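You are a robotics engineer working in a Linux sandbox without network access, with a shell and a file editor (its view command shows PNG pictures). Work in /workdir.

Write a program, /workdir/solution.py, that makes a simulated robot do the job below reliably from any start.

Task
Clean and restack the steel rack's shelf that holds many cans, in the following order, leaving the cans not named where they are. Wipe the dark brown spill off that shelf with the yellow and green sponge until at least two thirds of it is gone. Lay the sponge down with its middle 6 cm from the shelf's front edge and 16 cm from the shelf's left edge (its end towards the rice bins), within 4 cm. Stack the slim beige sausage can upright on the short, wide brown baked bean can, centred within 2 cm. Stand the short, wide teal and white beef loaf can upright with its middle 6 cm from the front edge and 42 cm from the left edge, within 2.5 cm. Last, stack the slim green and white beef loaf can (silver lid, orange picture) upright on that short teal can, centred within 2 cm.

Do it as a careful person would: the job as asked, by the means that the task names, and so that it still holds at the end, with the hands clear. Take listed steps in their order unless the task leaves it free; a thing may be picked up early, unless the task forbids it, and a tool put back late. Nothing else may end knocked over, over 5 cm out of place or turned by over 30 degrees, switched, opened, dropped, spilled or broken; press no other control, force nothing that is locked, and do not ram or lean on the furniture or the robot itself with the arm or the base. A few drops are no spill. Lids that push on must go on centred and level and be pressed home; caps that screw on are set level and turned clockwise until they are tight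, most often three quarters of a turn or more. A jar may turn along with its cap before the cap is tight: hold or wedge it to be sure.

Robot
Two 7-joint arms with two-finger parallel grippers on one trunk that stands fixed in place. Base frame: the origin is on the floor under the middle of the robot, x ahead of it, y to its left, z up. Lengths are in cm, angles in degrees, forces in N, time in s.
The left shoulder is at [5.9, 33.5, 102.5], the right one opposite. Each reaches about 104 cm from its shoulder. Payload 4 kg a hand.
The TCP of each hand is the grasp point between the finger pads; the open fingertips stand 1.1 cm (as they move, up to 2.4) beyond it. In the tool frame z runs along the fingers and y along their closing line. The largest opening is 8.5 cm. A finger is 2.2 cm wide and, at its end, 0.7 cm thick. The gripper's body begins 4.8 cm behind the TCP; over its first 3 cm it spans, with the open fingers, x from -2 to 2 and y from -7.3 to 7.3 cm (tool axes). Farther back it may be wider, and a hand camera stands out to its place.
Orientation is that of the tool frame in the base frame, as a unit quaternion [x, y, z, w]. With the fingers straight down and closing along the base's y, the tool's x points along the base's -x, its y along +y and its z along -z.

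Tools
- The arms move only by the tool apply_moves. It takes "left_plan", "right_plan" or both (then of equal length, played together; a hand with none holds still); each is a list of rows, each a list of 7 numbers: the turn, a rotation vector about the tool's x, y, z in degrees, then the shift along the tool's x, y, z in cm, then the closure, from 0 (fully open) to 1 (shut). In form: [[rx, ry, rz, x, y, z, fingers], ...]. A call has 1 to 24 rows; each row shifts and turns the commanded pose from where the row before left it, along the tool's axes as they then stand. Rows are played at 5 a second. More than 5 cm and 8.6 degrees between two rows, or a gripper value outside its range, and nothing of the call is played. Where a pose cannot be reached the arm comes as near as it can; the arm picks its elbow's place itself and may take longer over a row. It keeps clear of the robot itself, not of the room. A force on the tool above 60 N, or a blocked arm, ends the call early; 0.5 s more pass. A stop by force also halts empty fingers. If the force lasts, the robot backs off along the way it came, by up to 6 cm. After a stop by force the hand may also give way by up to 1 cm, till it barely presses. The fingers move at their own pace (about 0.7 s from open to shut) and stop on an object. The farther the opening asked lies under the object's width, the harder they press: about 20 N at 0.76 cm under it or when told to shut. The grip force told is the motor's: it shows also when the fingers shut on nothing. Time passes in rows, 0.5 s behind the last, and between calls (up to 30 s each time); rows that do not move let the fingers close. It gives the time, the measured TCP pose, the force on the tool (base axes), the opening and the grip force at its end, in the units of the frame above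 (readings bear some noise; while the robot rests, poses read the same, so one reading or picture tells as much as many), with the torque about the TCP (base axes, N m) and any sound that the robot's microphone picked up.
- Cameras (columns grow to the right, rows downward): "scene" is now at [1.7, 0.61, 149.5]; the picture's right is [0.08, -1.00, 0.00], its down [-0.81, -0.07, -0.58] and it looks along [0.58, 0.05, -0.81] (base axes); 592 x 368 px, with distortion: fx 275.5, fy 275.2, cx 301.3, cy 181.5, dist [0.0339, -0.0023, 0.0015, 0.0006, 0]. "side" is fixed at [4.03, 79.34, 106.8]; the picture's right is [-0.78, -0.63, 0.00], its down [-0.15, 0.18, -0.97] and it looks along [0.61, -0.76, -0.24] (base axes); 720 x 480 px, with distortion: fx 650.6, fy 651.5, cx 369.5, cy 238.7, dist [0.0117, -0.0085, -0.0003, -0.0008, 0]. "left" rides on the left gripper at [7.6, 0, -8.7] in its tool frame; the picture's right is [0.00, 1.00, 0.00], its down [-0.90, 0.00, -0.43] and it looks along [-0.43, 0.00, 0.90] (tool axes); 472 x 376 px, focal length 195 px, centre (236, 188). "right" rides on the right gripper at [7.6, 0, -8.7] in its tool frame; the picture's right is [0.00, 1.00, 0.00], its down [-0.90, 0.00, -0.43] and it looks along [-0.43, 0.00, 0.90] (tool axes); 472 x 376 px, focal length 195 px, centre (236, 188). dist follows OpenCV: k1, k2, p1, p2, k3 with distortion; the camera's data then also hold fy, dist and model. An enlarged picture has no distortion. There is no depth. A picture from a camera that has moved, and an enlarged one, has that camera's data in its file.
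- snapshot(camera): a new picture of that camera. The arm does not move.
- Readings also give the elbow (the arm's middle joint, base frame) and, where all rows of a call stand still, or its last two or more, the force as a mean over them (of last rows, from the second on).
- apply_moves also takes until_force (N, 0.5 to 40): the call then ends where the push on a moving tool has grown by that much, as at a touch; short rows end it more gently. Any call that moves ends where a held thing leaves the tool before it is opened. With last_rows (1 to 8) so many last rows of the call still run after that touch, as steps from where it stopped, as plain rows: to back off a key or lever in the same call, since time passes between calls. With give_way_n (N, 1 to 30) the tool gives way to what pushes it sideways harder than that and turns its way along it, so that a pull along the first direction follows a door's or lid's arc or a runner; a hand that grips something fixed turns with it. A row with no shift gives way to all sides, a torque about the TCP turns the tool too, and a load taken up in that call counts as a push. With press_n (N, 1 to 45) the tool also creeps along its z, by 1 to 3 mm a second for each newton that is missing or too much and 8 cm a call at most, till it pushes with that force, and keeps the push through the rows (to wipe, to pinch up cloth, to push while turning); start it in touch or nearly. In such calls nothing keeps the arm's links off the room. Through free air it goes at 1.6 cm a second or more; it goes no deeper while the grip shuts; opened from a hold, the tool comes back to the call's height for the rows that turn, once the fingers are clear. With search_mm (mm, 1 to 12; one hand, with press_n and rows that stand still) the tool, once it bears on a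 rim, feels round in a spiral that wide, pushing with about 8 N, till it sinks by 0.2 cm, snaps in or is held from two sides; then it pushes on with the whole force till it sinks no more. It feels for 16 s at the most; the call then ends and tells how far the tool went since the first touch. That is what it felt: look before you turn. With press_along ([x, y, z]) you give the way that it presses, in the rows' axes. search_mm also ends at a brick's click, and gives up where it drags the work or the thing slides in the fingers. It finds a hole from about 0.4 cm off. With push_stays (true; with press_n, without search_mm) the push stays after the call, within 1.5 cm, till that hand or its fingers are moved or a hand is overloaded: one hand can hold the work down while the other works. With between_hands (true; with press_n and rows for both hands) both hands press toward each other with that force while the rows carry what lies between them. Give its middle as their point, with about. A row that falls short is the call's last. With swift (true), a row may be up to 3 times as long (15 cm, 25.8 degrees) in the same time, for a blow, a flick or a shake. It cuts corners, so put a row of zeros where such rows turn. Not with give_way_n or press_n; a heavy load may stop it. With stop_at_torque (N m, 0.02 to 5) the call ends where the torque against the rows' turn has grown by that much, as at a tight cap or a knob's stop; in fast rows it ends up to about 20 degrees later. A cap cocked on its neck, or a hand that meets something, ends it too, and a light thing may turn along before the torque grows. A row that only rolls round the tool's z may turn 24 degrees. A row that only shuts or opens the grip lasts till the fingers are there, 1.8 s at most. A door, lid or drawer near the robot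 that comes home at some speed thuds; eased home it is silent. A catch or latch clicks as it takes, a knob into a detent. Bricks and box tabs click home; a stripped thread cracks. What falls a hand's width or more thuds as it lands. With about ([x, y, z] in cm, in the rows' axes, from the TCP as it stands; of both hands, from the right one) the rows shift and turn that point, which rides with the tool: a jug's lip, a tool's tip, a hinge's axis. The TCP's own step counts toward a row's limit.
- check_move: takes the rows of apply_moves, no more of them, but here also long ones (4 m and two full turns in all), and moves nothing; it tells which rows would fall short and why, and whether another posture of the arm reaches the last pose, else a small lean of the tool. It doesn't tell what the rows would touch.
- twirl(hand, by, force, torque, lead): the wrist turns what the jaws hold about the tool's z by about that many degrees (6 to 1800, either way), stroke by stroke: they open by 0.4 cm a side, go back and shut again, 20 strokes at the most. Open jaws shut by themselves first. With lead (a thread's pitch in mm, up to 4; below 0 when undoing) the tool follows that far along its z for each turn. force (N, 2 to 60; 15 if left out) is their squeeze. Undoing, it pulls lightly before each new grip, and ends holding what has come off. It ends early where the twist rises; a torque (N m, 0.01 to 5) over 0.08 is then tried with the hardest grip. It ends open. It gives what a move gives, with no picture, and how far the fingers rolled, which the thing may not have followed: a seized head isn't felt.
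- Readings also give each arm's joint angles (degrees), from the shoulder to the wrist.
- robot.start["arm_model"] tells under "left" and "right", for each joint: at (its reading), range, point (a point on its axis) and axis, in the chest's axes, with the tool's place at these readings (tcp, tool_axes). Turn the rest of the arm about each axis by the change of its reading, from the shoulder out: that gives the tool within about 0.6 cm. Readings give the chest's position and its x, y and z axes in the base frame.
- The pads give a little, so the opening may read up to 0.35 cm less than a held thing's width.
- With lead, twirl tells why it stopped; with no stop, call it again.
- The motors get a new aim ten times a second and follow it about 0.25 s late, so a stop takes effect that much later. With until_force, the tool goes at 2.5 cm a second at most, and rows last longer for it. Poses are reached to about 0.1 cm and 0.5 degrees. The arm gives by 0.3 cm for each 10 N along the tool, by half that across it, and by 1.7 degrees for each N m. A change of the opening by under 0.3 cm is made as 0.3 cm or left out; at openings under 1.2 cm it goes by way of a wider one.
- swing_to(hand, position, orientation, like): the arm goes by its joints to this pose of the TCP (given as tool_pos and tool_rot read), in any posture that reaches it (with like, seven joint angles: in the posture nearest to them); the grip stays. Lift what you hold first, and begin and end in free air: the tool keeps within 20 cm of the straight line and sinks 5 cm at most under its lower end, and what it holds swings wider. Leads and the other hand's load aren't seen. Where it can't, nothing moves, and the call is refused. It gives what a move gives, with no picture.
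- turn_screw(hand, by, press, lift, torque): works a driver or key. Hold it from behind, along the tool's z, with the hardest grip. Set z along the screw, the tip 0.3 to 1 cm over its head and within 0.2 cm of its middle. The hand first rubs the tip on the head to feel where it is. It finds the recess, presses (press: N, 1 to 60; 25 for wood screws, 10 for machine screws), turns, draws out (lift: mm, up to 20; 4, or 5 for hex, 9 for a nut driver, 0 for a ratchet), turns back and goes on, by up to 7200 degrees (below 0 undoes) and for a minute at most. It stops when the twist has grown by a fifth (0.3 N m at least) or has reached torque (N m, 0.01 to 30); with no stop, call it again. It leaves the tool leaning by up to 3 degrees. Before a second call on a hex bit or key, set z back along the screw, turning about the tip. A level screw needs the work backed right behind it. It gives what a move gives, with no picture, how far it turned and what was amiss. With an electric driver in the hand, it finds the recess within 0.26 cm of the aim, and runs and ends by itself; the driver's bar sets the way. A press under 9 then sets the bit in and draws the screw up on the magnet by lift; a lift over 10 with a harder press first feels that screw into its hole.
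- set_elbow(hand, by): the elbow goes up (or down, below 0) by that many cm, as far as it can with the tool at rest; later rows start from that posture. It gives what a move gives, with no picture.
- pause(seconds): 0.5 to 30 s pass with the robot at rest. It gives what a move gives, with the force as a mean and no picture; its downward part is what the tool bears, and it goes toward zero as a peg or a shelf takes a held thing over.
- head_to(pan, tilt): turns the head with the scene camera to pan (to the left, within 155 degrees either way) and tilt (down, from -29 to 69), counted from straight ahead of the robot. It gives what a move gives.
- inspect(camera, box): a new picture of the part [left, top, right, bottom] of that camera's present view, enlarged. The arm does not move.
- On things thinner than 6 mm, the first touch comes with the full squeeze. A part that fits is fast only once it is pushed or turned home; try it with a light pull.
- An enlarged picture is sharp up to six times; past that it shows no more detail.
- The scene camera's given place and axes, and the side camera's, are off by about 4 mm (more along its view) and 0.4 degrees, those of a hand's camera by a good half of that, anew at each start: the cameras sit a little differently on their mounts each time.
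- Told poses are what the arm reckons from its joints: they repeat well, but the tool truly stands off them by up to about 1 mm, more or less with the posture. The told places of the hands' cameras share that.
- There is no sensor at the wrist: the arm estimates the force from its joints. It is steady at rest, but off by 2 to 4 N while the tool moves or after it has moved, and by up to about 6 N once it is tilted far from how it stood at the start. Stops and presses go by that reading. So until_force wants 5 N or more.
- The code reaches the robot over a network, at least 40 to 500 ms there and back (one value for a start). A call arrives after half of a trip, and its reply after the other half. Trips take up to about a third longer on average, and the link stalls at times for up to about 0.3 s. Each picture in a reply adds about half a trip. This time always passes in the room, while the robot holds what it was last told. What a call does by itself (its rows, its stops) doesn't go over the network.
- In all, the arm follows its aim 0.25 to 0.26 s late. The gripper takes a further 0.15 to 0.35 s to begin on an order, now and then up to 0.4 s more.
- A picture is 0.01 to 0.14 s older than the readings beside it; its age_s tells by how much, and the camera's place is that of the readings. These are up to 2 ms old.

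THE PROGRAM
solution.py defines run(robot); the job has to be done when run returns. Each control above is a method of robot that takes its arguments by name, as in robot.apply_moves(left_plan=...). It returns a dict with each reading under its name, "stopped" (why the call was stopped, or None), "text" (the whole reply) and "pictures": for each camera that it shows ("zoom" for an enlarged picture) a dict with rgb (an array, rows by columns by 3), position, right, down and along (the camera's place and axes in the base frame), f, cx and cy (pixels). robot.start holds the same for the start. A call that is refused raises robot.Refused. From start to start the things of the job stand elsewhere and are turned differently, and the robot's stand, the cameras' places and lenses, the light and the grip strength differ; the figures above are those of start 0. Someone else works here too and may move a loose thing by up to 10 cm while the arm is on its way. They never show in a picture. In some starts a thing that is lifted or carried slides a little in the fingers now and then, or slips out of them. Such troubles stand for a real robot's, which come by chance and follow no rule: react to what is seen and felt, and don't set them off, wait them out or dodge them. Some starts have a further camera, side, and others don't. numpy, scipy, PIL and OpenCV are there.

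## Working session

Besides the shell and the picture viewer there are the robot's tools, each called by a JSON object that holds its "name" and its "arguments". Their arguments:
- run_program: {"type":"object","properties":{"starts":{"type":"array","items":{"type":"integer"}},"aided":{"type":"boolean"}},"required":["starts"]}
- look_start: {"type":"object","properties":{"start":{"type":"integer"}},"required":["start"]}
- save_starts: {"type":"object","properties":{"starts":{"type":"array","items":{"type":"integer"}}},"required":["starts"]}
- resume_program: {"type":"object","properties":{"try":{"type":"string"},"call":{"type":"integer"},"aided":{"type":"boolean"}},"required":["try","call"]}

Start 0 reads:
time: 0.0
left_tool_pos: [50.44, 20.22, 101.05]
left_tool_rot: [-0.002, 1.0, -0.001, 0.001]
left_wrist_force: [0.0, 0.0, 0.0]
left_ft_torque: [0.0, 0.0, 0.0]
left_opening: 8.52
left_grip_force: 0.1
left_joint angles: [-14.6, 30.6, -49.7, 83.4, 23.4, 76.7, 143.4]
left_elbow: [26.11, 38.99, 138.91]
right_tool_pos: [41.31, -20.23, 109.61]
right_tool_rot: [0.0, 1.0, 0.0, 0.0]
right_wrist_force: [0.0, 0.0, 0.0]
right_ft_torque: [0.0, 0.0, 0.0]
right_opening: 8.52
right_grip_force: 0.0
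right_joint angles: [-30.9, 21.3, -72.3, 86.3, 20.3, 87.1, 138.7]
right_elbow: [18.11, -41.41, 141.88]
chest position: [0.0, -0.0, 102.48]
chest axes: [[1.0, -0.0002, 0.0], [0.0002, 1.0, 0.0], [0.0, 0.0, 1.0]]
head pan, tilt: [4.7, 54.5]
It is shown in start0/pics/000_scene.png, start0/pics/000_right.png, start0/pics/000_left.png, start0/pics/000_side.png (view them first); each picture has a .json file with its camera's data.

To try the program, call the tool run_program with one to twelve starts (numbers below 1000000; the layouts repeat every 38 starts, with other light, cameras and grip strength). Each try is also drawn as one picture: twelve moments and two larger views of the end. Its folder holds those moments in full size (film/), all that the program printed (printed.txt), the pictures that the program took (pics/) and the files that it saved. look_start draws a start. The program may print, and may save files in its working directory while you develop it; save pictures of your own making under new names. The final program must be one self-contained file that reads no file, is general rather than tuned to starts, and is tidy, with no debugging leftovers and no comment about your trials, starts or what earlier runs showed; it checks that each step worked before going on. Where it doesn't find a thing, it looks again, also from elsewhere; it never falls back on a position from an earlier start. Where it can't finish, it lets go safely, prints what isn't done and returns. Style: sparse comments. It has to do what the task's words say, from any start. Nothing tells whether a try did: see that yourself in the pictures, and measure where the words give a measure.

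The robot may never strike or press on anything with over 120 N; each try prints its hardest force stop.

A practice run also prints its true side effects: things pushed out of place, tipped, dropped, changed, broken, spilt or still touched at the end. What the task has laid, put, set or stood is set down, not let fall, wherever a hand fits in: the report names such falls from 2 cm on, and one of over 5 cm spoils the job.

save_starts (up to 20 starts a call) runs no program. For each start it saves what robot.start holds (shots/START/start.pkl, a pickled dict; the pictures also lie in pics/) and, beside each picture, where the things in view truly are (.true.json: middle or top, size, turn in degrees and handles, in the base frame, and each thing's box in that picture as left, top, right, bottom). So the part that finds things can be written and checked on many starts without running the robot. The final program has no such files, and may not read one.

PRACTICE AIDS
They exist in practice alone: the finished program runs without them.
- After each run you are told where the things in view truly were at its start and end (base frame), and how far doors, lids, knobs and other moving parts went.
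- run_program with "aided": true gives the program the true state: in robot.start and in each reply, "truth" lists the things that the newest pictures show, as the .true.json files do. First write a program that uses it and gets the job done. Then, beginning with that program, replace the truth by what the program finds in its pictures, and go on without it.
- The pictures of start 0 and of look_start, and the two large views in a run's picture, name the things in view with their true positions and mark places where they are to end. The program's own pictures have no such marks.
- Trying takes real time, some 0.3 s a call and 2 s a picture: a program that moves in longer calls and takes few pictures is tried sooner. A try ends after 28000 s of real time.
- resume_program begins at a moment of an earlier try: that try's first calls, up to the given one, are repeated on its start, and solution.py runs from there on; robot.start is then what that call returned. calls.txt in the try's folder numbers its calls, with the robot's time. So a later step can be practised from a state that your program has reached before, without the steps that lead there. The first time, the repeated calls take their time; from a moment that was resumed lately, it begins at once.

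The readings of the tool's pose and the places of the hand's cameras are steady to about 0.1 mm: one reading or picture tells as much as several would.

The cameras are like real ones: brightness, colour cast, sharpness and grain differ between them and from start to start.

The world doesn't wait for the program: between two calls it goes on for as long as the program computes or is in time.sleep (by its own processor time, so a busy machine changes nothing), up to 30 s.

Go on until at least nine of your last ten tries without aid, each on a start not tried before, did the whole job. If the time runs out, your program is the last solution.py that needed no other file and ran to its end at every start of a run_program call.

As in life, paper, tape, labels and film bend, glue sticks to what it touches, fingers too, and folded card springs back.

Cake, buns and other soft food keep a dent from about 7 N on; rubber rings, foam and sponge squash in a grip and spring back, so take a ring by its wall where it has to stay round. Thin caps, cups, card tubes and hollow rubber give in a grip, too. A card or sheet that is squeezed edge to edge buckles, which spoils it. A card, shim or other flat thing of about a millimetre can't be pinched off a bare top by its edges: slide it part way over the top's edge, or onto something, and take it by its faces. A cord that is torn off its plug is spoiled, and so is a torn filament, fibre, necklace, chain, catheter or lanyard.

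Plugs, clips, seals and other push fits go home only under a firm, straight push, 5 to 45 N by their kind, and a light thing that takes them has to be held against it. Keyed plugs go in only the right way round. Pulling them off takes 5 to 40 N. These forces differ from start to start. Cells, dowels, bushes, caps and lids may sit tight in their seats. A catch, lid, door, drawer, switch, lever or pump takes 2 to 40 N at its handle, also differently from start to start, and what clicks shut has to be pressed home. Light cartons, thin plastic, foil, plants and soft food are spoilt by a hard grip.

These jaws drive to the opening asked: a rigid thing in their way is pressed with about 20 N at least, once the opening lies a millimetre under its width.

```bash
cd /workdir; ls -laR . | head -50; cat start0/pics/*.json; nproc; free -g; python3 -c "import cv2, scipy, numpy; print(cv2.__version__, scipy.__version__, numpy.__version__)"; pip list 2>/dev/null
```

```text
.:
total 16
drwxr-xr-x  4 agent agent 4096 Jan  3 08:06 .
drwxr-xr-x 22 root  root  4096 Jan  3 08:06 ..
drwxr-xr-x  2 agent agent 4096 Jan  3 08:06 pics
drwxr-xr-x  3 agent agent 4096 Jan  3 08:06 start0

./pics:
total 8
drwxr-xr-x 2 agent agent 4096 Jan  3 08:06 .
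drwxr-xr-x 4 agent agent 4096 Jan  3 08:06 ..

./start0:
total 12
drwxr-xr-x 3 agent agent 4096 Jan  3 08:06 .
drwxr-xr-x 4 agent agent 4096 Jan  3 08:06 ..
drwxr-xr-x 2 agent agent 4096 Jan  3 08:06 pics

./start0/pics:
total 1504
drwxr-xr-x 2 agent agent   4096 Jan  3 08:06 .
drwxr-xr-x 3 agent agent   4096 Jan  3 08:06 ..
-rw-r--r-- 1 agent agent    194 Jan  1  1970 000_left.json
-rw-r--r-- 1 agent agent 318180 Jan  1  1970 000_left.png
-rw-r--r-- 1 agent agent    196 Jan  1  1970 000_right.json
-rw-r--r-- 1 agent agent 306439 Jan  1  1970 000_right.png
-rw-r--r-- 1 agent agent    270 Jan  1  1970 000_scene.json
-rw-r--r-- 1 agent agent 359650 Jan  1  1970 000_scene.png
-rw-r--r-- 1 agent agent    274 Jan  1  1970 000_side.json
-rw-r--r-- 1 agent agent 526464 Jan  1  1970 000_side.png
{"position": [42.86, 20.24, 109.72], "right": [-0.0012, 1.0, -0.0032], "down": [0.9021, 0.0025, 0.4316], "along": [0.4316, -0.0024, -0.9021], "f": 195.1, "cx": 236.0, "cy": 188.0, "age_s": 0.03}{"position": [33.75, -20.17, 118.31], "right": [0.0031, 1.0, -0.0007], "down": [0.9024, -0.0025, 0.4308], "along": [0.4308, -0.0019, -0.9024], "f": 195.1, "cx": 236.0, "cy": 188.0, "age_s": 0.039}{"position": [1.7, 0.61, 149.5], "right": [0.0824, -0.9966, 0.0], "down": [-0.8117, -0.0671, -0.5802], "along": [0.5782, 0.0478, -0.8145], "f": 275.5, "cx": 301.3, "cy": 181.5, "fy": 275.2, "dist": [0.0339, -0.0023, 0.0015, 0.0006, 0], "model": "radial", "age_s": 0.027}{"position": [4.03, 79.34, 106.8], "right": [-0.7777, -0.6286, 0.0], "down": [-0.1478, 0.1829, -0.9719], "along": [0.611, -0.7559, -0.2352], "f": 650.6, "cx": 369.5, "cy": 238.7, "fy": 651.5, "dist": [0.0117, -0.0085, -0.0003, -0.0008, 0], "model": "radial", "age_s": 0.077}2
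               total        used        free      shared  buff/cache   available
Mem:               3           0           3           0           0           3
Swap:              0           0           0
4.12.0 1.16.1 2.3.5
```

View /workdir/start0/pics/000_scene.png

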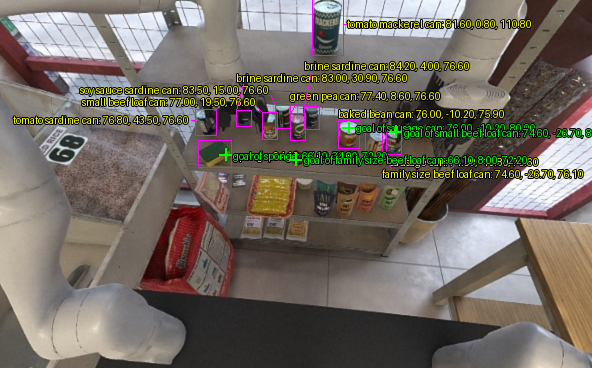

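View /workdir/start0/pics/000_right.png

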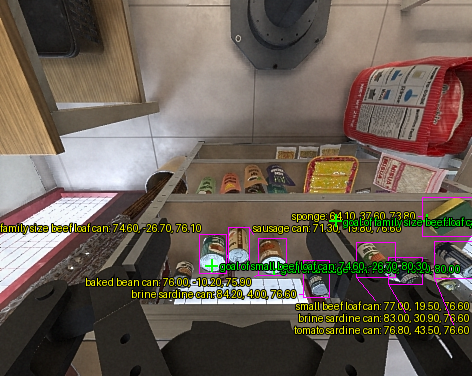

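View /workdir/start0/pics/000_left.png

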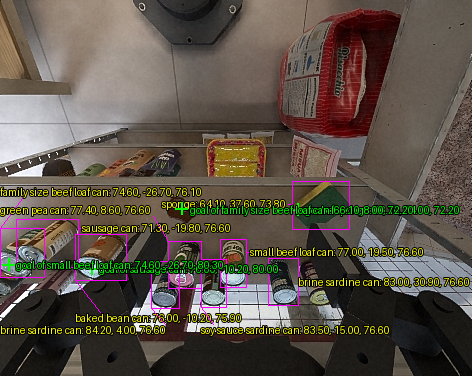

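View /workdir/start0/pics/000_side.png

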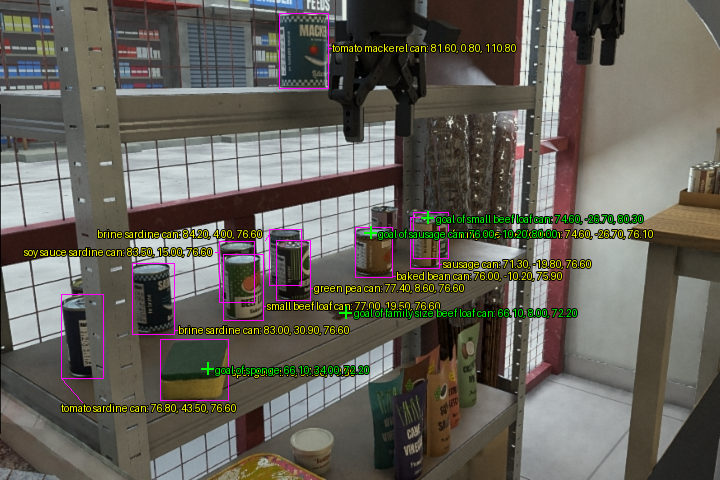

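{"name": "save_starts", "arguments": {"starts": [0,1,2,3,4,5,6,7,8,9,10,11,12,13,14,15,16,17,18,19]}}

```text
shots/0: start.pkl, pics/000_scene.true.json, pics/000_right.true.json, pics/000_left.true.json, pics/000_side.true.json
shots/1: start.pkl, pics/000_scene.true.json, pics/000_right.true.json, pics/000_left.true.json, pics/000_side.true.json
shots/2: start.pkl, pics/000_scene.true.json, pics/000_right.true.json, pics/000_left.true.json, pics/000_side.true.json
shots/3: start.pkl, pics/000_scene.true.json, pics/000_right.true.json, pics/000_left.true.json, pics/000_side.true.json
shots/4: start.pkl, pics/000_scene.true.json, pics/000_right.true.json, pics/000_left.true.json, pics/000_side.true.json
shots/5: start.pkl, pics/000_scene.true.json, pics/000_right.true.json, pics/000_left.true.json, pics/000_side.true.json
shots/6: start.pkl, pics/000_scene.true.json, pics/000_right.true.json, pics/000_left.true.json, pics/000_side.true.json
shots/7: start.pkl, pics/000_scene.true.json, pics/000_right.true.json, pics/000_left.true.json, pics/000_side.true.json
shots/8: start.pkl, pics/000_scene.true.json, pics/000_right.true.json, pics/000_left.true.json, pics/000_side.true.json
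shots/9: start.pkl, pics/000_scene.true.json, pics/000_right.true.json, pics/000_left.true.json, pics/000_side.true.json
shots/10: start.pkl, pics/000_scene.true.json, pics/000_right.true.json, pics/000_left.true.json, pics/000_side.true.json
shots/11: start.pkl, pics/000_scene.true.json, pics/000_right.true.json, pics/000_left.true.json, pics/000_side.true.json
shots/12: start.pkl, pics/000_scene.true.json, pics/000_right.true.json, pics/000_left.true.json, pics/000_side.true.json
shots/13: start.pkl, pics/000_scene.true.json, pics/000_right.true.json, pics/000_left.true.json, pics/000_side.true.json
shots/14: start.pkl, pics/000_scene.true.json, pics/000_right.true.json, pics/000_left.true.json, pics/000_side.true.json
shots/15: start.pkl, pics/000_scene.true.json, pics/000_right.true.json, pics/000_left.true.json, pics/000_side.true.json
shots/16: start.pkl, pics/000_scene.true.json, pics/000_right.true.json, pics/000_left.true.json, pics/000_side.true.json
shots/17: start.pkl, pics/000_scene.true.json, pics/000_right.true.json, pics/000_left.true.json, pics/000_side.true.json
shots/18: start.pkl, pics/000_scene.true.json, pics/000_right.true.json, pics/000_left.true.json, pics/000_side.true.json
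shots/19: start.pkl, pics/000_scene.true.json, pics/000_right.true.json, pics/000_left.true.json, pics/000_side.true.json
```

{"name": "save_starts", "arguments": {"starts": [20,21,22,23,24,25,26,27,28,29,30,31,32,33,34,35,36,37,38,39]}}

```text
shots/20: start.pkl, pics/000_scene.true.json, pics/000_right.true.json, pics/000_left.true.json, pics/000_side.true.json
shots/21: start.pkl, pics/000_scene.true.json, pics/000_right.true.json, pics/000_left.true.json, pics/000_side.true.json
shots/22: start.pkl, pics/000_scene.true.json, pics/000_right.true.json, pics/000_left.true.json, pics/000_side.true.json
shots/23: start.pkl, pics/000_scene.true.json, pics/000_right.true.json, pics/000_left.true.json, pics/000_side.true.json
shots/24: start.pkl, pics/000_scene.true.json, pics/000_right.true.json, pics/000_left.true.json, pics/000_side.true.json
shots/25: start.pkl, pics/000_scene.true.json, pics/000_right.true.json, pics/000_left.true.json, pics/000_side.true.json
shots/26: start.pkl, pics/000_scene.true.json, pics/000_right.true.json, pics/000_left.true.json, pics/000_side.true.json
shots/27: start.pkl, pics/000_scene.true.json, pics/000_right.true.json, pics/000_left.true.json, pics/000_side.true.json
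shots/28: start.pkl, pics/000_scene.true.json, pics/000_right.true.json, pics/000_left.true.json, pics/000_side.true.json
shots/29: start.pkl, pics/000_scene.true.json, pics/000_right.true.json, pics/000_left.true.json, pics/000_side.true.json
shots/30: start.pkl, pics/000_scene.true.json, pics/000_right.true.json, pics/000_left.true.json, pics/000_side.true.json
shots/31: start.pkl, pics/000_scene.true.json, pics/000_right.true.json, pics/000_left.true.json, pics/000_side.true.json
shots/32: start.pkl, pics/000_scene.true.json, pics/000_right.true.json, pics/000_left.true.json, pics/000_side.true.json
shots/33: start.pkl, pics/000_scene.true.json, pics/000_right.true.json, pics/000_left.true.json, pics/000_side.true.json
shots/34: start.pkl, pics/000_scene.true.json, pics/000_right.true.json, pics/000_left.true.json, pics/000_side.true.json
shots/35: start.pkl, pics/000_scene.true.json, pics/000_right.true.json, pics/000_left.true.json, pics/000_side.true.json
shots/36: start.pkl, pics/000_scene.true.json, pics/000_right.true.json, pics/000_left.true.json, pics/000_side.true.json
shots/37: start.pkl, pics/000_scene.true.json, pics/000_right.true.json, pics/000_left.true.json, pics/000_side.true.json
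shots/38: start.pkl, pics/000_scene.true.json, pics/000_right.true.json, pics/000_left.true.json, pics/000_side.true.json
shots/39: start.pkl, pics/000_scene.true.json, pics/000_right.true.json, pics/000_left.true.json, pics/000_side.true.json
```

```bash
cd /workdir; ls -la shots/0 shots/0/pics; cat shots/0/pics/000_scene.true.json; python3 -c "
import pickle
d=pickle.load(open('shots/0/start.pkl','rb'))
for k,v in d.items():
    if k=='pictures':
        for c,p in v.items(): print(c,{a:(b if a!='rgb' else b.shape) for a,b in p.items()})
    else: print(k,repr(v))
"
```

```text
shots/0:
total 2708
drwxr-xr-x  3 agent agent    4096 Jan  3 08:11 .
drwxr-xr-x 42 agent agent    4096 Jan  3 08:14 ..
drwxr-xr-x  2 agent agent    4096 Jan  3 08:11 pics
-rw-r--r--  1 agent agent 2760519 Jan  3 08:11 start.pkl

shots/0/pics:
total 1504
drwxr-xr-x 2 agent agent   4096 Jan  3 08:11 .
drwxr-xr-x 3 agent agent   4096 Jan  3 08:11 ..
-rw-r--r-- 1 agent agent    194 Jan  1  1970 000_left.json
-rw-r--r-- 1 agent agent 311589 Jan  1  1970 000_left.png
-rw-r--r-- 1 agent agent   1928 Jan  1  1970 000_left.true.json
-rw-r--r-- 1 agent agent    196 Jan  1  1970 000_right.json
-rw-r--r-- 1 agent agent 304319 Jan  1  1970 000_right.png
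-rw-r--r-- 1 agent agent   1905 Jan  1  1970 000_right.true.json
-rw-r--r-- 1 agent agent    270 Jan  1  1970 000_scene.json
-rw-r--r-- 1 agent agent 348904 Jan  1  1970 000_scene.png
-rw-r--r-- 1 agent agent   1990 Jan  1  1970 000_scene.true.json
-rw-r--r-- 1 agent agent    274 Jan  1  1970 000_side.json
-rw-r--r-- 1 agent agent 520486 Jan  1  1970 000_side.png
-rw-r--r-- 1 agent agent   1989 Jan  1  1970 000_side.true.json
{"time_s": 0.0, "things": [{"name": "sponge", "centre": [64.1, 37.6, 73.8], "corners": [[69.4, 36.6, 72.5], [63.0, 42.9, 73.9], [58.8, 38.6, 75.1], [65.2, 32.3, 72.5]], "top_z": 75.4, "box": [198, 140, 231, 167]}, {"name": "rack can shelf", "top": [75.1, 4.0, 72.2], "size": [83.9, 27.7], "yaw": -90.0}, {"name": "sausage can", "centre": [71.3, -19.8, 76.6], "size": [5.4, 5.4, 8.8], "yaw": -54.0, "tilt": 0, "foot_top_z": [72.2, 81.0], "box": [365, 130, 386, 158]}, {"name": "baked bean can", "centre": [76.0, -10.2, 75.9], "size": [6.8, 6.8, 7.5], "yaw": -60.0, "tilt": 0, "foot_top_z": [72.2, 79.7], "box": [338, 120, 359, 148]}, {"name": "family size beef loaf can", "centre": [74.6, -26.7, 76.1], "size": [7.0, 7.0, 7.8], "yaw": -116.0, "tilt": 0, "foot_top_z": [72.2, 80.0], "box": [382, 125, 401, 154]}, {"name": "small beef loaf can", "centre": [77.0, 19.5, 76.6], "size": [5.4, 5.4, 8.8], "yaw": -82.0, "tilt": 0, "foot_top_z": [72.2, 81.0], "box": [262, 112, 277, 139]}, {"name": "tomato mackerel can", "centre": [81.6, 0.8, 110.8], "size": [7.6, 7.6, 11.2], "yaw": -85.0, "tilt": 0, "foot_top_z": [105.2, 116.4], "box": [312, -1, 343, 55]}, {"name": "green pea can", "centre": [77.4, 8.6, 76.6], "size": [5.4, 5.4, 8.8], "yaw": -61.0, "tilt": 0, "foot_top_z": [72.2, 81.0], "box": [290, 113, 305, 140]}, {"name": "soy sauce sardine can", "centre": [83.5, 15.0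, 76.6], "size": [5.4, 5.4, 8.8], "yaw": -53.0, "tilt": 0, "foot_top_z": [72.2, 81.0], "box": [275, 105, 290, 128]}, {"name": "brine sardine can", "centre": [83.0, 30.9, 76.6], "size": [5.4, 5.4, 8.8], "yaw": -41.0, "tilt": 0, "foot_top_z": [72.2, 81.0], "box": [236, 110, 251, 126]}, {"name": "tomato sardine can", "centre": [76.8, 43.5, 76.6], "size": [5.4, 5.4, 8.8], "yaw": 21.0, "tilt": 0, "foot_top_z": [72.2, 81.0], "box": [195, 109, 216, 135]}, {"name": "brine sardine can", "centre": [84.2, 4.0, 76.6], "size": [5.4, 5.4, 8.8], "yaw": -49.0, "tilt": 0, "foot_top_z": [72.2, 81.0], "box": [304, 106, 319, 129]}]}stopped None
text 'time: 0.0\nleft_tool_pos: [50.44, 20.22, 101.05]\nleft_tool_rot: [-0.002, 1.0, -0.001, 0.001]\nleft_wrist_force: [0.0, 0.0, 0.0]\nleft_ft_torque: [0.0, 0.0, 0.0]\nleft_opening: 8.52\nleft_grip_force: 0.1\nleft_joint angles: [-14.6, 30.6, -49.7, 83.4, 23.4, 76.7, 143.4]\nleft_elbow: [26.11, 38.99, 138.91]\nright_tool_pos: [41.31, -20.23, 109.61]\nright_tool_rot: [0.0, 1.0, 0.0, 0.0]\nright_wrist_force: [0.0, 0.0, 0.0]\nright_ft_torque: [0.0, 0.0, 0.0]\nright_opening: 8.52\nright_grip_force: 0.0\nright_joint angles: [-30.9, 21.3, -72.3, 86.3, 20.3, 87.1, 138.7]\nright_elbow: [18.11, -41.41, 141.88]\nchest position: [0.0, -0.0, 102.48]\nchest axes: [[1.0, -0.0002, 0.0], [0.0002, 1.0, 0.0], [0.0, 0.0, 1.0]]\nhead pan, tilt: [4.7, 54.5]'
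time 0.0
left_tool_pos [50.44, 20.22, 101.05]
left_tool_rot [-0.002, 1.0, -0.001, 0.001]
left_wrist_force [0.0, 0.0, 0.0]
left_ft_torque [0.0, 0.0, 0.0]
left_opening 8.52
left_grip_force 0.1
left_joint angles [-14.6, 30.6, -49.7, 83.4, 23.4, 76.7, 143.4]
left_elbow [26.11, 38.99, 138.91]
right_tool_pos [41.31, -20.23, 109.61]
right_tool_rot [0.0, 1.0, 0.0, 0.0]
right_wrist_force [0.0, 0.0, 0.0]
right_ft_torque [0.0, 0.0, 0.0]
right_opening 8.52
right_grip_force 0.0
right_joint angles [-30.9, 21.3, -72.3, 86.3, 20.3, 87.1, 138.7]
right_elbow [18.11, -41.41, 141.88]
chest position [0.0, -0.0, 102.48]
chest axes [[1.0, -0.0002, 0.0], [0.0002, 1.0, 0.0], [0.0, 0.0, 1.0]]
head pan, tilt [4.7, 54.5]
scene {'position': array([  1.7 ,   0.61, 149.5 ]), 'right': array([ 0.0824, -0.9966,  0.    ]), 'down': array([-0.8117, -0.0671, -0.5802]), 'along': array([ 0.5782,  0.0478, -0.8145]), 'f': 275.5, 'cx': 301.3, 'cy': 181.5, 'fy': 275.2, 'dist': array([ 0.0339, -0.0023,  0.0015,  0.0006,  0.    ]), 'model': 'radial', 'age_s': 0.027, 'rgb': (368, 592, 3)}
right {'position': array([ 33.75, -20.17, 118.31]), 'right': array([ 3.1e-03,  1.0e+00, -7.0e-04]), 'down': array([ 0.9024, -0.0025,  0.4308]), 'along': array([ 0.4308, -0.0019, -0.9024]), 'f': 195.1, 'cx': 236.0, 'cy': 188.0, 'age_s': 0.039, 'rgb': (376, 472, 3)}
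left {'position': array([ 42.86,  20.24, 109.72]), 'right': array([-0.0012,  1.    , -0.0032]), 'down': array([0.9021, 0.0025, 0.4316]), 'along': array([ 0.4316, -0.0024, -0.9021]), 'f': 195.1, 'cx': 236.0, 'cy': 188.0, 'age_s': 0.03, 'rgb': (376, 472, 3)}
side {'position': array([  4.03,  79.34, 106.8 ]), 'right': array([-0.7777, -0.6286,  0.    ]), 'down': array([-0.1478,  0.1829, -0.9719]), 'along': array([ 0.611 , -0.7559, -0.2352]), 'f': 650.6, 'cx': 369.5, 'cy': 238.7, 'fy': 651.5, 'dist': array([ 0.0117, -0.0085, -0.0003, -0.0008,  0.    ]), 'model': 'radial', 'age_s': 0.077, 'rgb': (480, 720, 3)}
arm_model {'left': {'at': [-14.63, 30.59, -49.69, 83.43, 23.42, 76.67, 143.36], 'range': [[-175.0, 175.0], [-126.0, 126.0], [-175.0, 175.0], [2.0, 145.0], [-175.0, 175.0], [-117.0, 117.0], [-175.0, 175.0]], 'point': [[6.0, 33.0, -12.84], [5.86, 33.52, 0.0], [16.06, 36.84, 18.11], [26.12, 39.04, 36.47], [42.14, 26.48, 31.95], [50.43, 20.34, 29.53], [50.43, 20.29, 12.78]], 'axis': [[0.0, 0.0, -1.0], [-0.2527, 0.9676, 0.0], [0.4925, 0.1286, 0.8608], [0.4716, 0.7918, -0.3881], [0.7831, -0.5784, -0.2286], [0.5939, 0.8045, -0.0013], [0.0009, -0.0022, -1.0]], 'slides': [False, False, False, False, False, False, False], 'tcp': [50.45, 20.26, -1.42], 'tool_axes': [[-1.0, -0.0036, -0.0009], [-0.0036, 1.0, -0.0022], [0.0009, -0.0022, -1.0]]}, 'right': {'at': [-30.92, 21.29, -72.32, 86.31, 20.25, 87.13, 138.71], 'range': [[-175.0, 175.0], [-126.0, 126.0], [-175.0, 175.0], [2.0, 145.0], [-175.0, 175.0], [-117.0, 117.0], [-175.0, 175.0]], 'point': [[6.0, -33.0, -12.84], [5.72, -33.46, 0.0], [11.95, -37.93, 19.6], [18.11, -41.4, 39.43], [33.38, -27.21, 38.6], [41.32, -20.22, 38.07], [41.31, -20.21, 21.33]], 'axis': [[0.0, 0.0, 1.0], [0.5138, 0.8579, 0.0], [-0.3114, 0.1865, -0.9318], [-0.6057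, 0.7166, 0.3459], [-0.7508, -0.6587, 0.05], [-0.6595, 0.7517, 0.0002], [0.0001, -0.0002, 1.0]], 'slides': [False, False, False, False, False, False, False], 'tcp': [41.3, -20.2, 7.12], 'tool_axes': [[-1.0, 0.0005, 0.0001], [0.0005, 1.0, 0.0002], [-0.0001, 0.0002, -1.0]]}}
```

```bash
cd /workdir; cat > summ.py <<'E'
import pickle,json,glob,numpy as np
for s in range(40):
    d=pickle.load(open(f'shots/{s}/start.pkl','rb'))
    th={}
    for f in glob.glob(f'shots/{s}/pics/*.true.json'):
        for t in json.load(open(f))['things']:
            th[(t['name'],tuple(t.get('centre',t.get('top'))))]=t
    print('==',s,list(d['pictures']),d['left_tool_pos'],d['right_tool_pos'],d['chest position'],d['head pan, tilt'],d['pictures']['scene']['position'],d['pictures']['scene']['f'],d['pictures']['left']['f'])
    for (n,c),t in th.items():
        if s<6 or n in('sponge','rack can shelf'):
            print('   ',n,c,t.get('size'),t.get('yaw'),t.get('corners',''),t.get('top_z',''))
E
python3 summ.py
```

```text
== 0 ['scene', 'right', 'left', 'side'] [50.44, 20.22, 101.05] [41.31, -20.23, 109.61] [0.0, -0.0, 102.48] [4.7, 54.5] [  1.7    0.61 149.5 ] 275.5 195.1
    sponge (64.1, 37.6, 73.8) None None [[69.4, 36.6, 72.5], [63.0, 42.9, 73.9], [58.8, 38.6, 75.1], [65.2, 32.3, 72.5]] 75.4
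    rack can shelf (75.1, 4.0, 72.2) [83.9, 27.7] -90.0  
    sausage can (71.3, -19.8, 76.6) [5.4, 5.4, 8.8] -54.0  
    baked bean can (76.0, -10.2, 75.9) [6.8, 6.8, 7.5] -60.0  
    family size beef loaf can (74.6, -26.7, 76.1) [7.0, 7.0, 7.8] -116.0  
    small beef loaf can (77.0, 19.5, 76.6) [5.4, 5.4, 8.8] -82.0  
    tomato mackerel can (81.6, 0.8, 110.8) [7.6, 7.6, 11.2] -85.0  
    green pea can (77.4, 8.6, 76.6) [5.4, 5.4, 8.8] -61.0  
    soy sauce sardine can (83.5, 15.0, 76.6) [5.4, 5.4, 8.8] -53.0  
    brine sardine can (83.0, 30.9, 76.6) [5.4, 5.4, 8.8] -41.0  
    tomato sardine can (76.8, 43.5, 76.6) [5.4, 5.4, 8.8] 21.0  
    brine sardine can (84.2, 4.0, 76.6) [5.4, 5.4, 8.8] -49.0  
== 1 ['scene', 'right', 'left', 'side'] [49.0, 23.6, 104.36] [46.86, -27.53, 105.04] [-0.0, -0.01, 102.45] [-6.9, 55.5] [  1.57  -0.87 149.38] 266.7 195.1
    sponge (77.2, 24.1, 73.8) None None [[81.8, 21.3, 72.5], [81.6, 27.3, 73.9], [72.6, 26.9, 75.1], [72.8, 20.9, 72.5]] 75.4
    rack can shelf (80.0, -1.0, 72.2) [83.9, 27.7] -90.0  
    sausage can (76.3, -24.8, 76.6) [5.4, 5.4, 8.8] -54.0  
    baked bean can (81.3, -12.7, 75.9) [6.8, 6.8, 7.5] -175.0  
    family size beef loaf can (79.6, -31.7, 76.1) [7.0, 7.0, 7.8] -116.0  
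    small beef loaf can (82.0, 14.5, 76.6) [5.4, 5.4, 8.8] -82.0  
== 2 ['scene', 'right', 'left', 'side'] [47.46, 26.39, 106.83] [51.01, -18.8, 99.97] [0.0, -0.01, 102.47] [17.1, 43.4] [  2.38   2.46 151.03] 223.6 195.1
    sponge (66.2, 34.1, 73.8) None None [[71.6, 34.7, 72.5], [67.7, 39.3, 72.5], [60.8, 33.5, 73.9], [64.7, 28.9, 72.5]] 75.4
    rack can shelf (75.1, 4.1, 72.2) [83.9, 27.7] -90.0  
    sausage can (71.3, -19.8, 76.6) [5.4, 5.4, 8.8] -54.0  
    baked bean can (78.0, -7.5, 75.9) [6.8, 6.8, 7.5] 89.0  
    family size beef loaf can (74.6, -26.7, 76.1) [7.0, 7.0, 7.8] -116.0  
    small beef loaf can (77.0, 19.5, 76.6) [5.4, 5.4, 8.8] -82.0  
    tomato mackerel can (81.6, 0.8, 110.8) [7.6, 7.6, 11.2] -85.0  
    mixed pea can (83.7, -23.2, 76.6) [5.4, 5.4, 8.8] -68.0  
    green pea can (77.4, 8.7, 76.6) [5.4, 5.4, 8.8] -61.0  
== 3 ['scene', 'right', 'left', 'side'] [48.79, 23.88, 105.69] [48.99, -23.56, 101.66] [0.01, -0.0, 102.49] [7.2, 50.6] [  2.06   0.97 150.02] 255.0 195.1
    sponge (66.3, 41.0, 73.8) None None [[70.9, 43.7, 72.5], [62.0, 44.2, 73.9], [61.7, 38.2, 72.5], [70.6, 37.8, 72.5]] 75.4
    rack can shelf (75.1, 4.0, 72.2) [83.9, 27.7] -90.0  
    sausage can (71.3, -19.8, 76.6) [5.4, 5.4, 8.8] -54.0  
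    baked bean can (76.9, -7.3, 75.9) [6.8, 6.8, 7.5] 53.0  
    family size beef loaf can (74.6, -26.7, 76.1) [7.0, 7.0, 7.8] -116.0  
    small beef loaf can (75.2, 18.9, 76.6) [5.4, 5.4, 8.8] -14.0  
    tomato mackerel can (81.6, 0.8, 110.8) [7.6, 7.6, 11.2] -85.0  
    mixed pea can (83.7, -23.2, 76.6) [5.4, 5.4, 8.8] -68.0  
    green pea can (77.4, 8.6, 76.6) [5.4, 5.4, 8.8] -61.0  
    tomato sardine can (76.8, 43.5, 76.6) [5.4, 5.4, 8.8] 21.0  
== 4 ['scene', 'right', 'left', 'side'] [48.51, 31.6, 104.1] [42.41, -17.96, 107.7] [-0.0, 0.01, 102.47] [6.1, 55.1] [  1.65   0.77 149.4 ] 251.3 195.1
    sponge (75.6, 36.8, 73.8) None None [[80.7, 38.5, 75.1], [76.0, 42.2, 73.9], [70.5, 35.1, 72.5], [75.3, 31.4, 73.9]] 75.4
    rack can shelf (80.1, 9.1, 72.2) [83.9, 27.7] -90.0  
    sausage can (76.3, -14.8, 76.6) [5.4, 5.4, 8.8] -54.0  
    baked bean can (81.0, -0.8, 75.9) [6.8, 6.8, 7.5] -177.0  
    family size beef loaf can (79.6, -21.7, 76.1) [7.0, 7.0, 7.8] -116.0  
    small beef loaf can (82.0, 24.5, 76.6) [5.4, 5.4, 8.8] -82.0  
== 5 ['scene', 'right', 'left', 'side'] [39.2, 66.48, 103.84] [50.04, -21.19, 105.47] [0.01, -0.01, 102.47] [-2.9, 43.6] [  2.72  -0.42 151.  ] 293.3 195.1
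    sponge (75.6, 34.2, 73.8) None None [[80.9, 33.1, 72.5], [74.6, 39.5, 72.5], [70.3, 35.3, 72.5], [76.6, 28.9, 75.1]] 75.4
    rack can shelf (85.1, 4.0, 72.2) [83.9, 27.7] -90.0  
    sausage can (81.3, -19.8, 76.6) [5.4, 5.4, 8.8] -54.0  
    baked bean can (86.0, -10.2, 75.9) [6.8, 6.8, 7.5] -60.0  
    family size beef loaf can (84.6, -26.7, 76.1) [7.0, 7.0, 7.8] -116.0  
    small beef loaf can (87.0, 19.5, 76.6) [5.4, 5.4, 8.8] -82.0  
    scoop well glass lid (23.9, 71.3, 80.0) None None  
    red rice glass lid (64.0, 71.4, 80.0) None None  
    empty sticky rice well lid (23.9, 102.4, 89.9) None None  
== 6 ['scene', 'right', 'left', 'side'] [41.89, 19.01, 108.67] [47.29, -26.9, 105.86] [0.0, 0.0, 102.48] [11.7, 57.3] [  1.29   1.43 149.15] 246.4 195.1
    sponge (69.0, 25.6, 73.8) None None [[73.1, 29.1, 75.1], [67.4, 30.7, 72.5], [64.9, 22.1, 72.5], [70.7, 20.5, 73.9]] 75.4
    rack can shelf (75.0, -1.0, 72.2) [83.9, 27.7] -90.0  
== 7 ['scene', 'right', 'left', 'side'] [51.12, 18.49, 99.74] [48.0, -25.64, 105.92] [-0.01, 0.02, 102.49] [-7.6, 40.4] [  2.89  -1.14 151.47] 304.4 195.1
    sponge (59.2, 33.2, 73.8) None None [[63.2, 36.8, 72.5], [57.4, 38.3, 72.5], [55.2, 29.6, 73.9], [61.1, 28.1, 72.5]] 75.4
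    rack can shelf (70.0, -1.0, 72.2) [83.9, 27.7] -90.0  
== 8 ['scene', 'right', 'left', 'side'] [39.22, 66.44, 102.19] [43.74, -14.16, 109.94] [0.01, -0.0, 102.48] [-3.7, 46.5] [  2.48  -0.52 150.59] 230.5 195.1
    sponge (73.6, 33.2, 73.8) None None [[78.2, 30.3, 72.5], [78.0, 36.3, 72.5], [69.1, 36.1, 73.9], [69.2, 30.1, 75.1]] 75.4
    rack can shelf (85.1, 4.0, 72.2) [83.9, 27.7] -90.0  
== 9 ['scene', 'right', 'left', 'side'] [30.22, 57.74, 110.12] [50.37, -20.44, 99.68] [-0.01, -0.01, 102.46] [11.4, 54.3] [  1.61   1.45 149.52] 257.0 195.1
    sponge (76.1, 34.3, 73.8) None None [[80.1, 30.7, 72.5], [77.9, 39.4, 72.5], [72.1, 37.9, 72.5], [74.3, 29.2, 75.1]] 75.4
    rack can shelf (85.1, 4.0, 72.2) [83.9, 27.7] -90.0  
== 10 ['scene', 'right', 'left', 'side'] [42.65, 17.22, 109.83] [47.2, -27.06, 105.92] [-0.01, 0.0, 102.49] [0.1, 44.2] [2.680e+00 2.000e-02 1.509e+02] 248.1 195.1
    sponge (66.1, 17.0, 73.8) None None [[69.0, 12.6, 72.5], [69.0, 21.5, 72.5], [63.1, 21.5, 72.5], [63.1, 12.6, 75.1]] 75.4
    rack can shelf (75.0, -1.0, 72.2) [83.9, 27.7] -90.0  
== 11 ['scene', 'right', 'left', 'side'] [42.51, 17.53, 108.73] [42.68, -17.09, 110.26] [-0.01, 0.01, 102.48] [12.7, 43.6] [  2.53   1.83 151.01] 226.5 195.1
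    sponge (56.2, 36.1, 73.8) None None [[60.9, 38.8, 73.9], [55.5, 41.4, 72.5], [51.6, 33.4, 72.5], [56.9, 30.7, 72.5]] 75.4
    rack can shelf (65.1, 4.0, 72.2) [83.9, 27.7] -90.0  
== 12 ['scene', 'right', 'left', 'side'] [41.5, 19.87, 110.32] [44.27, -12.48, 106.17] [0.01, -0.01, 102.47] [12.0, 62.3] [  0.72   1.35 148.57] 257.1 195.1
    sponge (55.6, 34.4, 73.8) None None [[60.0, 31.3, 72.5], [56.8, 39.7, 75.1], [51.2, 37.5, 72.5], [54.4, 29.1, 72.5]] 75.4
    rack can shelf (65.1, 4.1, 72.2) [83.9, 27.7] -90.0  
== 13 ['scene', 'right', 'left', 'side'] [49.7, 21.92, 106.37] [42.8, -16.85, 107.52] [-0.01, -0.0, 102.47] [10.2, 55.0] [  1.57   1.29 149.44] 265.2 195.1
    sponge (75.3, 30.6, 73.8) None None [[80.2, 28.2, 72.5], [79.3, 34.2, 73.9], [70.5, 32.9, 75.1], [71.3, 27.0, 72.5]] 75.4
    rack can shelf (85.1, 4.0, 72.2) [83.9, 27.7] -90.0  
== 14 ['scene', 'right', 'left', 'side'] [49.18, 23.06, 104.04] [49.49, -22.47, 101.44] [0.01, 0.02, 102.46] [-10.0, 37.4] [  3.04  -1.52 151.92] 255.2 195.1
    sponge (68.6, 28.6, 73.8) None None [[72.8, 25.3, 72.5], [70.1, 33.8, 73.9], [64.4, 31.9, 75.1], [67.2, 23.4, 72.5]] 75.4
    rack can shelf (80.1, 4.0, 72.2) [83.9, 27.7] -90.0  
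== 15 ['scene', 'right', 'left', 'side'] [42.41, 17.76, 109.29] [48.81, -23.83, 103.86] [0.01, -0.0, 102.48] [6.2, 44.8] [  2.58   0.89 150.82] 238.2 195.1
    sponge (64.8, 33.6, 73.8) None None [[69.5, 31.0, 72.5], [65.4, 38.9, 72.5], [60.1, 36.1, 72.5], [64.2, 28.2, 73.9]] 75.4
    rack can shelf (75.1, 4.0, 72.2) [83.9, 27.7] -90.0  
== 16 ['scene', 'right', 'left', 'side'] [42.62, 17.16, 109.15] [49.66, -22.12, 101.16] [0.0, 0.0, 102.48] [-9.5, 59.2] [  1.13  -1.13 148.93] 216.5 195.1
    sponge (60.6, 21.2, 73.8) None None [[64.5, 24.9, 75.1], [58.6, 26.2, 72.5], [56.7, 17.5, 72.5], [62.6, 16.2, 72.5]] 75.4
    rack can shelf (70.0, -1.0, 72.2) [83.9, 27.7] -90.0  
== 17 ['scene', 'right', 'left', 'side'] [52.43, 30.0, 101.09] [49.53, -22.38, 100.68] [0.01, -0.0, 102.49] [3.1, 42.3] [  2.82   0.45 151.18] 253.2 195.1
    sponge (78.6, 31.5, 73.8) None None [[83.9, 30.5, 72.5], [81.5, 36.0, 73.9], [73.3, 32.4, 75.1], [75.7, 27.0, 72.5]] 75.4
    rack can shelf (85.1, 4.0, 72.2) [83.9, 27.7] -90.0  
== 18 ['scene', 'right', 'left', 'side'] [51.4, 17.64, 101.35] [43.05, -16.1, 107.69] [-0.01, 0.0, 102.49] [-3.2, 39.6] [  3.    -0.48 151.59] 299.7 195.1
    sponge (78.3, 25.1, 73.8) None None [[82.7, 21.9, 72.5], [79.5, 30.3, 72.5], [73.9, 28.2, 73.9], [77.1, 19.8, 75.1]] 75.4
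    rack can shelf (80.0, -1.0, 72.2) [83.9, 27.7] -90.0  
== 19 ['scene', 'right', 'left', 'side'] [42.08, 18.54, 109.45] [47.28, -26.86, 108.41] [0.01, 0.01, 102.49] [-3.4, 45.3] [  2.58  -0.48 150.76] 291.8 195.1
    sponge (73.7, 16.9, 73.8) None None [[78.8, 15.2, 73.9], [73.3, 22.3, 72.5], [68.6, 18.6, 73.9], [74.1, 11.5, 75.1]] 75.4
    rack can shelf (85.0, -1.0, 72.2) [83.9, 27.7] -90.0  
== 20 ['scene', 'right', 'left', 'side'] [49.84, 21.58, 104.2] [43.77, -13.99, 108.62] [0.0, 0.0, 102.48] [-8.8, 51.3] [  1.97  -1.17 149.93] 255.5 195.1
    sponge (65.2, 39.5, 73.8) None None [[70.5, 38.6, 73.9], [68.1, 44.1, 72.5], [59.9, 40.4, 72.5], [62.3, 34.9, 72.5]] 75.4
    rack can shelf (75.1, 4.0, 72.2) [83.9, 27.7] -90.0  
== 21 ['scene', 'right', 'left', 'side'] [42.85, 16.79, 110.33] [44.1, -13.05, 104.59] [0.0, 0.01, 102.49] [-10.6, 40.0] [  2.85  -1.58 151.54] 220.8 195.1
    sponge (55.0, 19.9, 73.8) None None [[58.1, 24.3, 72.5], [52.1, 24.5, 72.5], [51.9, 15.5, 73.9], [57.9, 15.3, 72.5]] 75.4
    rack can shelf (65.1, 4.1, 72.2) [83.9, 27.7] -90.0  
== 22 ['scene', 'right', 'left', 'side'] [48.37, 24.87, 107.93] [43.34, -15.35, 109.67] [0.0, 0.01, 102.47] [0.6, 40.2] [2.980e+00 9.000e-02 1.515e+02] 260.8 195.1
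    sponge (65.1, 36.0, 73.8) None None [[70.2, 34.3, 73.9], [64.7, 41.4, 72.5], [60.0, 37.7, 73.9], [65.5, 30.6, 75.1]] 75.4
    rack can shelf (75.1, 4.0, 72.2) [83.9, 27.7] -90.0  
== 23 ['scene', 'right', 'left', 'side'] [49.33, 22.88, 105.2] [50.19, -20.65, 101.25] [-0.0, 0.01, 102.46] [13.8, 40.2] [  2.73   2.05 151.5 ] 284.3 195.1
    sponge (69.8, 36.5, 73.8) None None [[74.3, 33.5, 73.9], [70.8, 41.8, 72.5], [65.3, 39.5, 73.9], [68.8, 31.2, 75.1]] 75.4
    rack can shelf (80.1, 9.0, 72.2) [83.9, 27.7] -90.0  
== 24 ['scene', 'right', 'left', 'side'] [46.4, 28.19, 102.95] [44.05, -13.3, 108.85] [0.01, -0.01, 102.48] [17.4, 44.3] [  2.3    2.47 150.9 ] 301.4 195.1
    sponge (68.1, 48.6, 73.8) None None [[71.8, 44.7, 75.1], [70.3, 53.5, 73.9], [64.4, 52.5, 75.1], [65.9, 43.7, 72.5]] 75.4
    rack can shelf (80.1, 9.0, 72.2) [83.9, 27.7] -90.0  
== 25 ['scene', 'right', 'left', 'side'] [49.62, 22.13, 105.37] [49.95, -21.28, 100.31] [0.0, -0.0, 102.48] [-2.3, 43.6] [  2.73  -0.34 151.  ] 260.1 195.1
    sponge (68.5, 34.3, 73.8) None None [[72.7, 30.9, 72.5], [70.0, 39.5, 72.5], [64.3, 37.7, 73.9], [67.0, 29.1, 75.1]] 75.4
    rack can shelf (80.0, -1.0, 72.2) [83.9, 27.7] -90.0  
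== 26 ['scene', 'right', 'left', 'side'] [47.1, 27.16, 105.69] [43.5, -14.97, 107.14] [-0.0, -0.01, 102.48] [-1.4, 35.7] [  3.27  -0.22 152.18] 267.8 195.1
    sponge (81.7, 32.5, 73.8) None None [[86.3, 29.7, 75.1], [86.0, 35.7, 72.5], [77.1, 35.3, 72.5], [77.4, 29.3, 72.5]] 75.4
    rack can shelf (85.1, 4.0, 72.2) [83.9, 27.7] -90.0  
== 27 ['scene', 'right', 'left', 'side'] [49.95, 21.38, 100.16] [49.71, -22.07, 99.48] [-0.01, 0.0, 102.49] [-3.3, 37.4] [  3.15  -0.51 151.92] 262.7 195.1
    sponge (75.4, 30.9, 73.8) None None [[80.2, 33.4, 72.5], [74.9, 36.2, 73.9], [70.6, 28.3, 75.1], [75.9, 25.5, 73.9]] 75.4
    rack can shelf (85.0, -1.0, 72.2) [83.9, 27.7] -90.0  
== 28 ['scene', 'right', 'left', 'side'] [49.01, 23.46, 105.21] [41.25, -20.29, 109.57] [-0.0, 0.01, 102.47] [9.7, 41.1] [  2.79   1.43 151.36] 263.7 195.1
    sponge (69.2, 28.8, 73.8) None None [[73.0, 32.6, 72.5], [67.1, 33.7, 72.5], [65.4, 25.0, 73.9], [71.3, 23.8, 72.5]] 75.4
    rack can shelf (80.0, -1.0, 72.2) [83.9, 27.7] -90.0  
== 29 ['scene', 'right', 'left', 'side'] [48.88, 23.75, 103.84] [46.67, -27.86, 107.71] [-0.02, -0.0, 102.49] [-2.4, 51.0] [  2.08  -0.32 149.97] 222.2 195.1
    sponge (58.8, 25.0, 73.8) None None [[62.1, 20.8, 73.9], [61.4, 29.7, 72.5], [55.5, 29.2, 73.9], [56.2, 20.3, 75.1]] 75.4
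    rack can shelf (70.0, -1.0, 72.2) [83.9, 27.7] -90.0  
== 30 ['scene', 'right', 'left', 'side'] [44.26, 12.39, 109.06] [39.81, -22.98, 109.77] [0.02, -0.0, 102.48] [-7.1, 53.4] [  1.79  -0.93 149.64] 265.0 195.1
    sponge (71.4, 23.3, 73.8) None None [[76.2, 25.7, 73.9], [67.3, 26.8, 75.1], [66.6, 20.9, 73.9], [75.5, 19.7, 72.5]] 75.4
    rack can shelf (75.0, -1.0, 72.2) [83.9, 27.7] -90.0  
== 31 ['scene', 'right', 'left', 'side'] [43.3, 15.48, 110.34] [43.43, -14.97, 110.3] [0.03, 0.0, 102.47] [14.5, 39.1] [  2.78   2.16 151.66] 217.6 195.1
    sponge (63.3, 31.2, 73.8) None None [[67.7, 34.4, 73.9], [62.0, 36.4, 72.5], [59.0, 28.0, 72.5], [64.6, 26.0, 72.5]] 75.4
    rack can shelf (65.1, 4.0, 72.2) [83.9, 27.7] -90.0  
== 32 ['scene', 'right', 'left', 'side'] [50.59, 19.89, 99.44] [47.75, -25.9, 104.78] [-0.02, -0.0, 102.46] [-4.5, 36.2] [  3.21  -0.69 152.1 ] 232.7 195.1
    sponge (72.6, 20.8, 73.8) None None [[76.4, 24.6, 73.9], [70.5, 25.8, 72.5], [68.8, 17.0, 72.5], [74.7, 15.8, 72.5]] 75.4
    rack can shelf (80.0, -1.0, 72.2) [83.9, 27.7] -90.0  
== 33 ['scene', 'right', 'left', 'side'] [51.52, 17.06, 103.28] [47.99, -25.47, 104.53] [0.0, 0.0, 102.48] [11.6, 42.6] [  2.64   1.7  151.14] 241.6 195.1
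    sponge (71.1, 36.5, 73.8) None None [[76.5, 37.1, 75.1], [72.6, 41.7, 73.9], [65.8, 35.8, 72.5], [69.7, 31.3, 73.9]] 75.4
    rack can shelf (80.0, -1.0, 72.2) [83.9, 27.7] -90.0  
== 34 ['scene', 'right', 'left', 'side'] [42.79, 16.9, 109.55] [50.42, -20.37, 99.96] [-0.0, 0.0, 102.49] [2.3, 53.2] [  1.87   0.3  149.68] 277.6 195.1
    sponge (70.1, 33.3, 73.8) None None [[75.4, 34.2, 73.9], [71.3, 38.5, 72.5], [64.8, 32.4, 72.5], [68.9, 28.0, 72.5]] 75.4
    rack can shelf (80.0, -1.0, 72.2) [83.9, 27.7] -90.0  
== 35 ['scene', 'right', 'left', 'side'] [32.18, 56.08, 106.4] [48.34, -24.91, 107.92] [0.0, 0.01, 102.48] [2.8, 53.0] [  1.88   0.36 149.69] 268.0 195.1
    sponge (76.8, 26.8, 73.8) None None [[82.0, 25.4, 73.9], [80.0, 31.1, 72.5], [71.6, 28.1, 72.5], [73.6, 22.5, 72.5]] 75.4
    rack can shelf (80.0, -1.0, 72.2) [83.9, 27.7] -90.0  
== 36 ['scene', 'right', 'left', 'side'] [31.91, 56.24, 106.95] [42.75, -16.97, 106.87] [-0.01, 0.02, 102.48] [1.8, 34.8] [  3.32   0.27 152.32] 220.1 195.1
    sponge (69.9, 31.2, 73.8) None None [[74.3, 34.3, 72.5], [68.8, 36.5, 72.5], [65.5, 28.1, 75.1], [71.1, 25.9, 72.5]] 75.4
    rack can shelf (80.0, -1.0, 72.2) [83.9, 27.7] -90.0  
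== 37 ['scene', 'right', 'left', 'side'] [46.89, 27.51, 108.08] [41.91, -18.92, 108.24] [-0.01, -0.0, 102.48] [2.0, 51.6] [  2.02   0.27 149.88] 263.8 195.1
    sponge (80.1, 33.2, 73.8) None None [[84.8, 30.5, 72.5], [84.4, 36.5, 72.5], [75.4, 35.9, 73.9], [75.8, 29.9, 72.5]] 75.4
    rack can shelf (85.1, 4.1, 72.2) [83.9, 27.7] -90.0  
== 38 ['scene', 'right', 'left', 'side'] [41.74, 19.29, 108.7] [43.37, -15.17, 109.65] [0.02, 0.01, 102.48] [1.8, 58.5] [  1.29   0.21 149.01] 246.3 195.1
    sponge (64.1, 37.6, 73.8) None None [[69.4, 36.6, 72.5], [63.0, 42.9, 73.9], [58.8, 38.6, 75.1], [65.2, 32.3, 72.5]] 75.4
    rack can shelf (75.1, 4.0, 72.2) [83.9, 27.7] -90.0  
== 39 ['scene', 'right', 'left', 'side'] [49.91, 21.56, 104.65] [43.19, -15.93, 110.09] [0.01, 0.01, 102.49] [4.8, 48.9] [  2.25   0.66 150.24] 240.6 195.1
    sponge (77.2, 24.1, 73.8) None None [[81.8, 21.3, 72.5], [81.6, 27.3, 73.9], [72.6, 26.9, 75.1], [72.8, 20.9, 72.5]] 75.4
    rack can shelf (80.1, -0.9, 72.2) [83.9, 27.7] -90.0  
```

```bash
cd /workdir; mkdir -p v; python3 -c "
import cv2,numpy as np
for k in range(0,40,12):
    ims=[cv2.imread(f'shots/{s}/pics/000_scene.png') for s in range(k,min(k+12,40))]
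    while len(ims)<12: ims.append(ims[0]*0)
    cv2.imwrite(f'v/scene{k}.png',np.vstack([np.hstack(ims[i:i+3]) for i in range(0,12,3)]))
im=cv2.imread('shots/0/pics/000_side.png'); cv2.imwrite('v/a.png',cv2.resize(im,None,fx=2,fy=2,interpolation=cv2.INTER_CUBIC))
"
```

```text
(no output)
```

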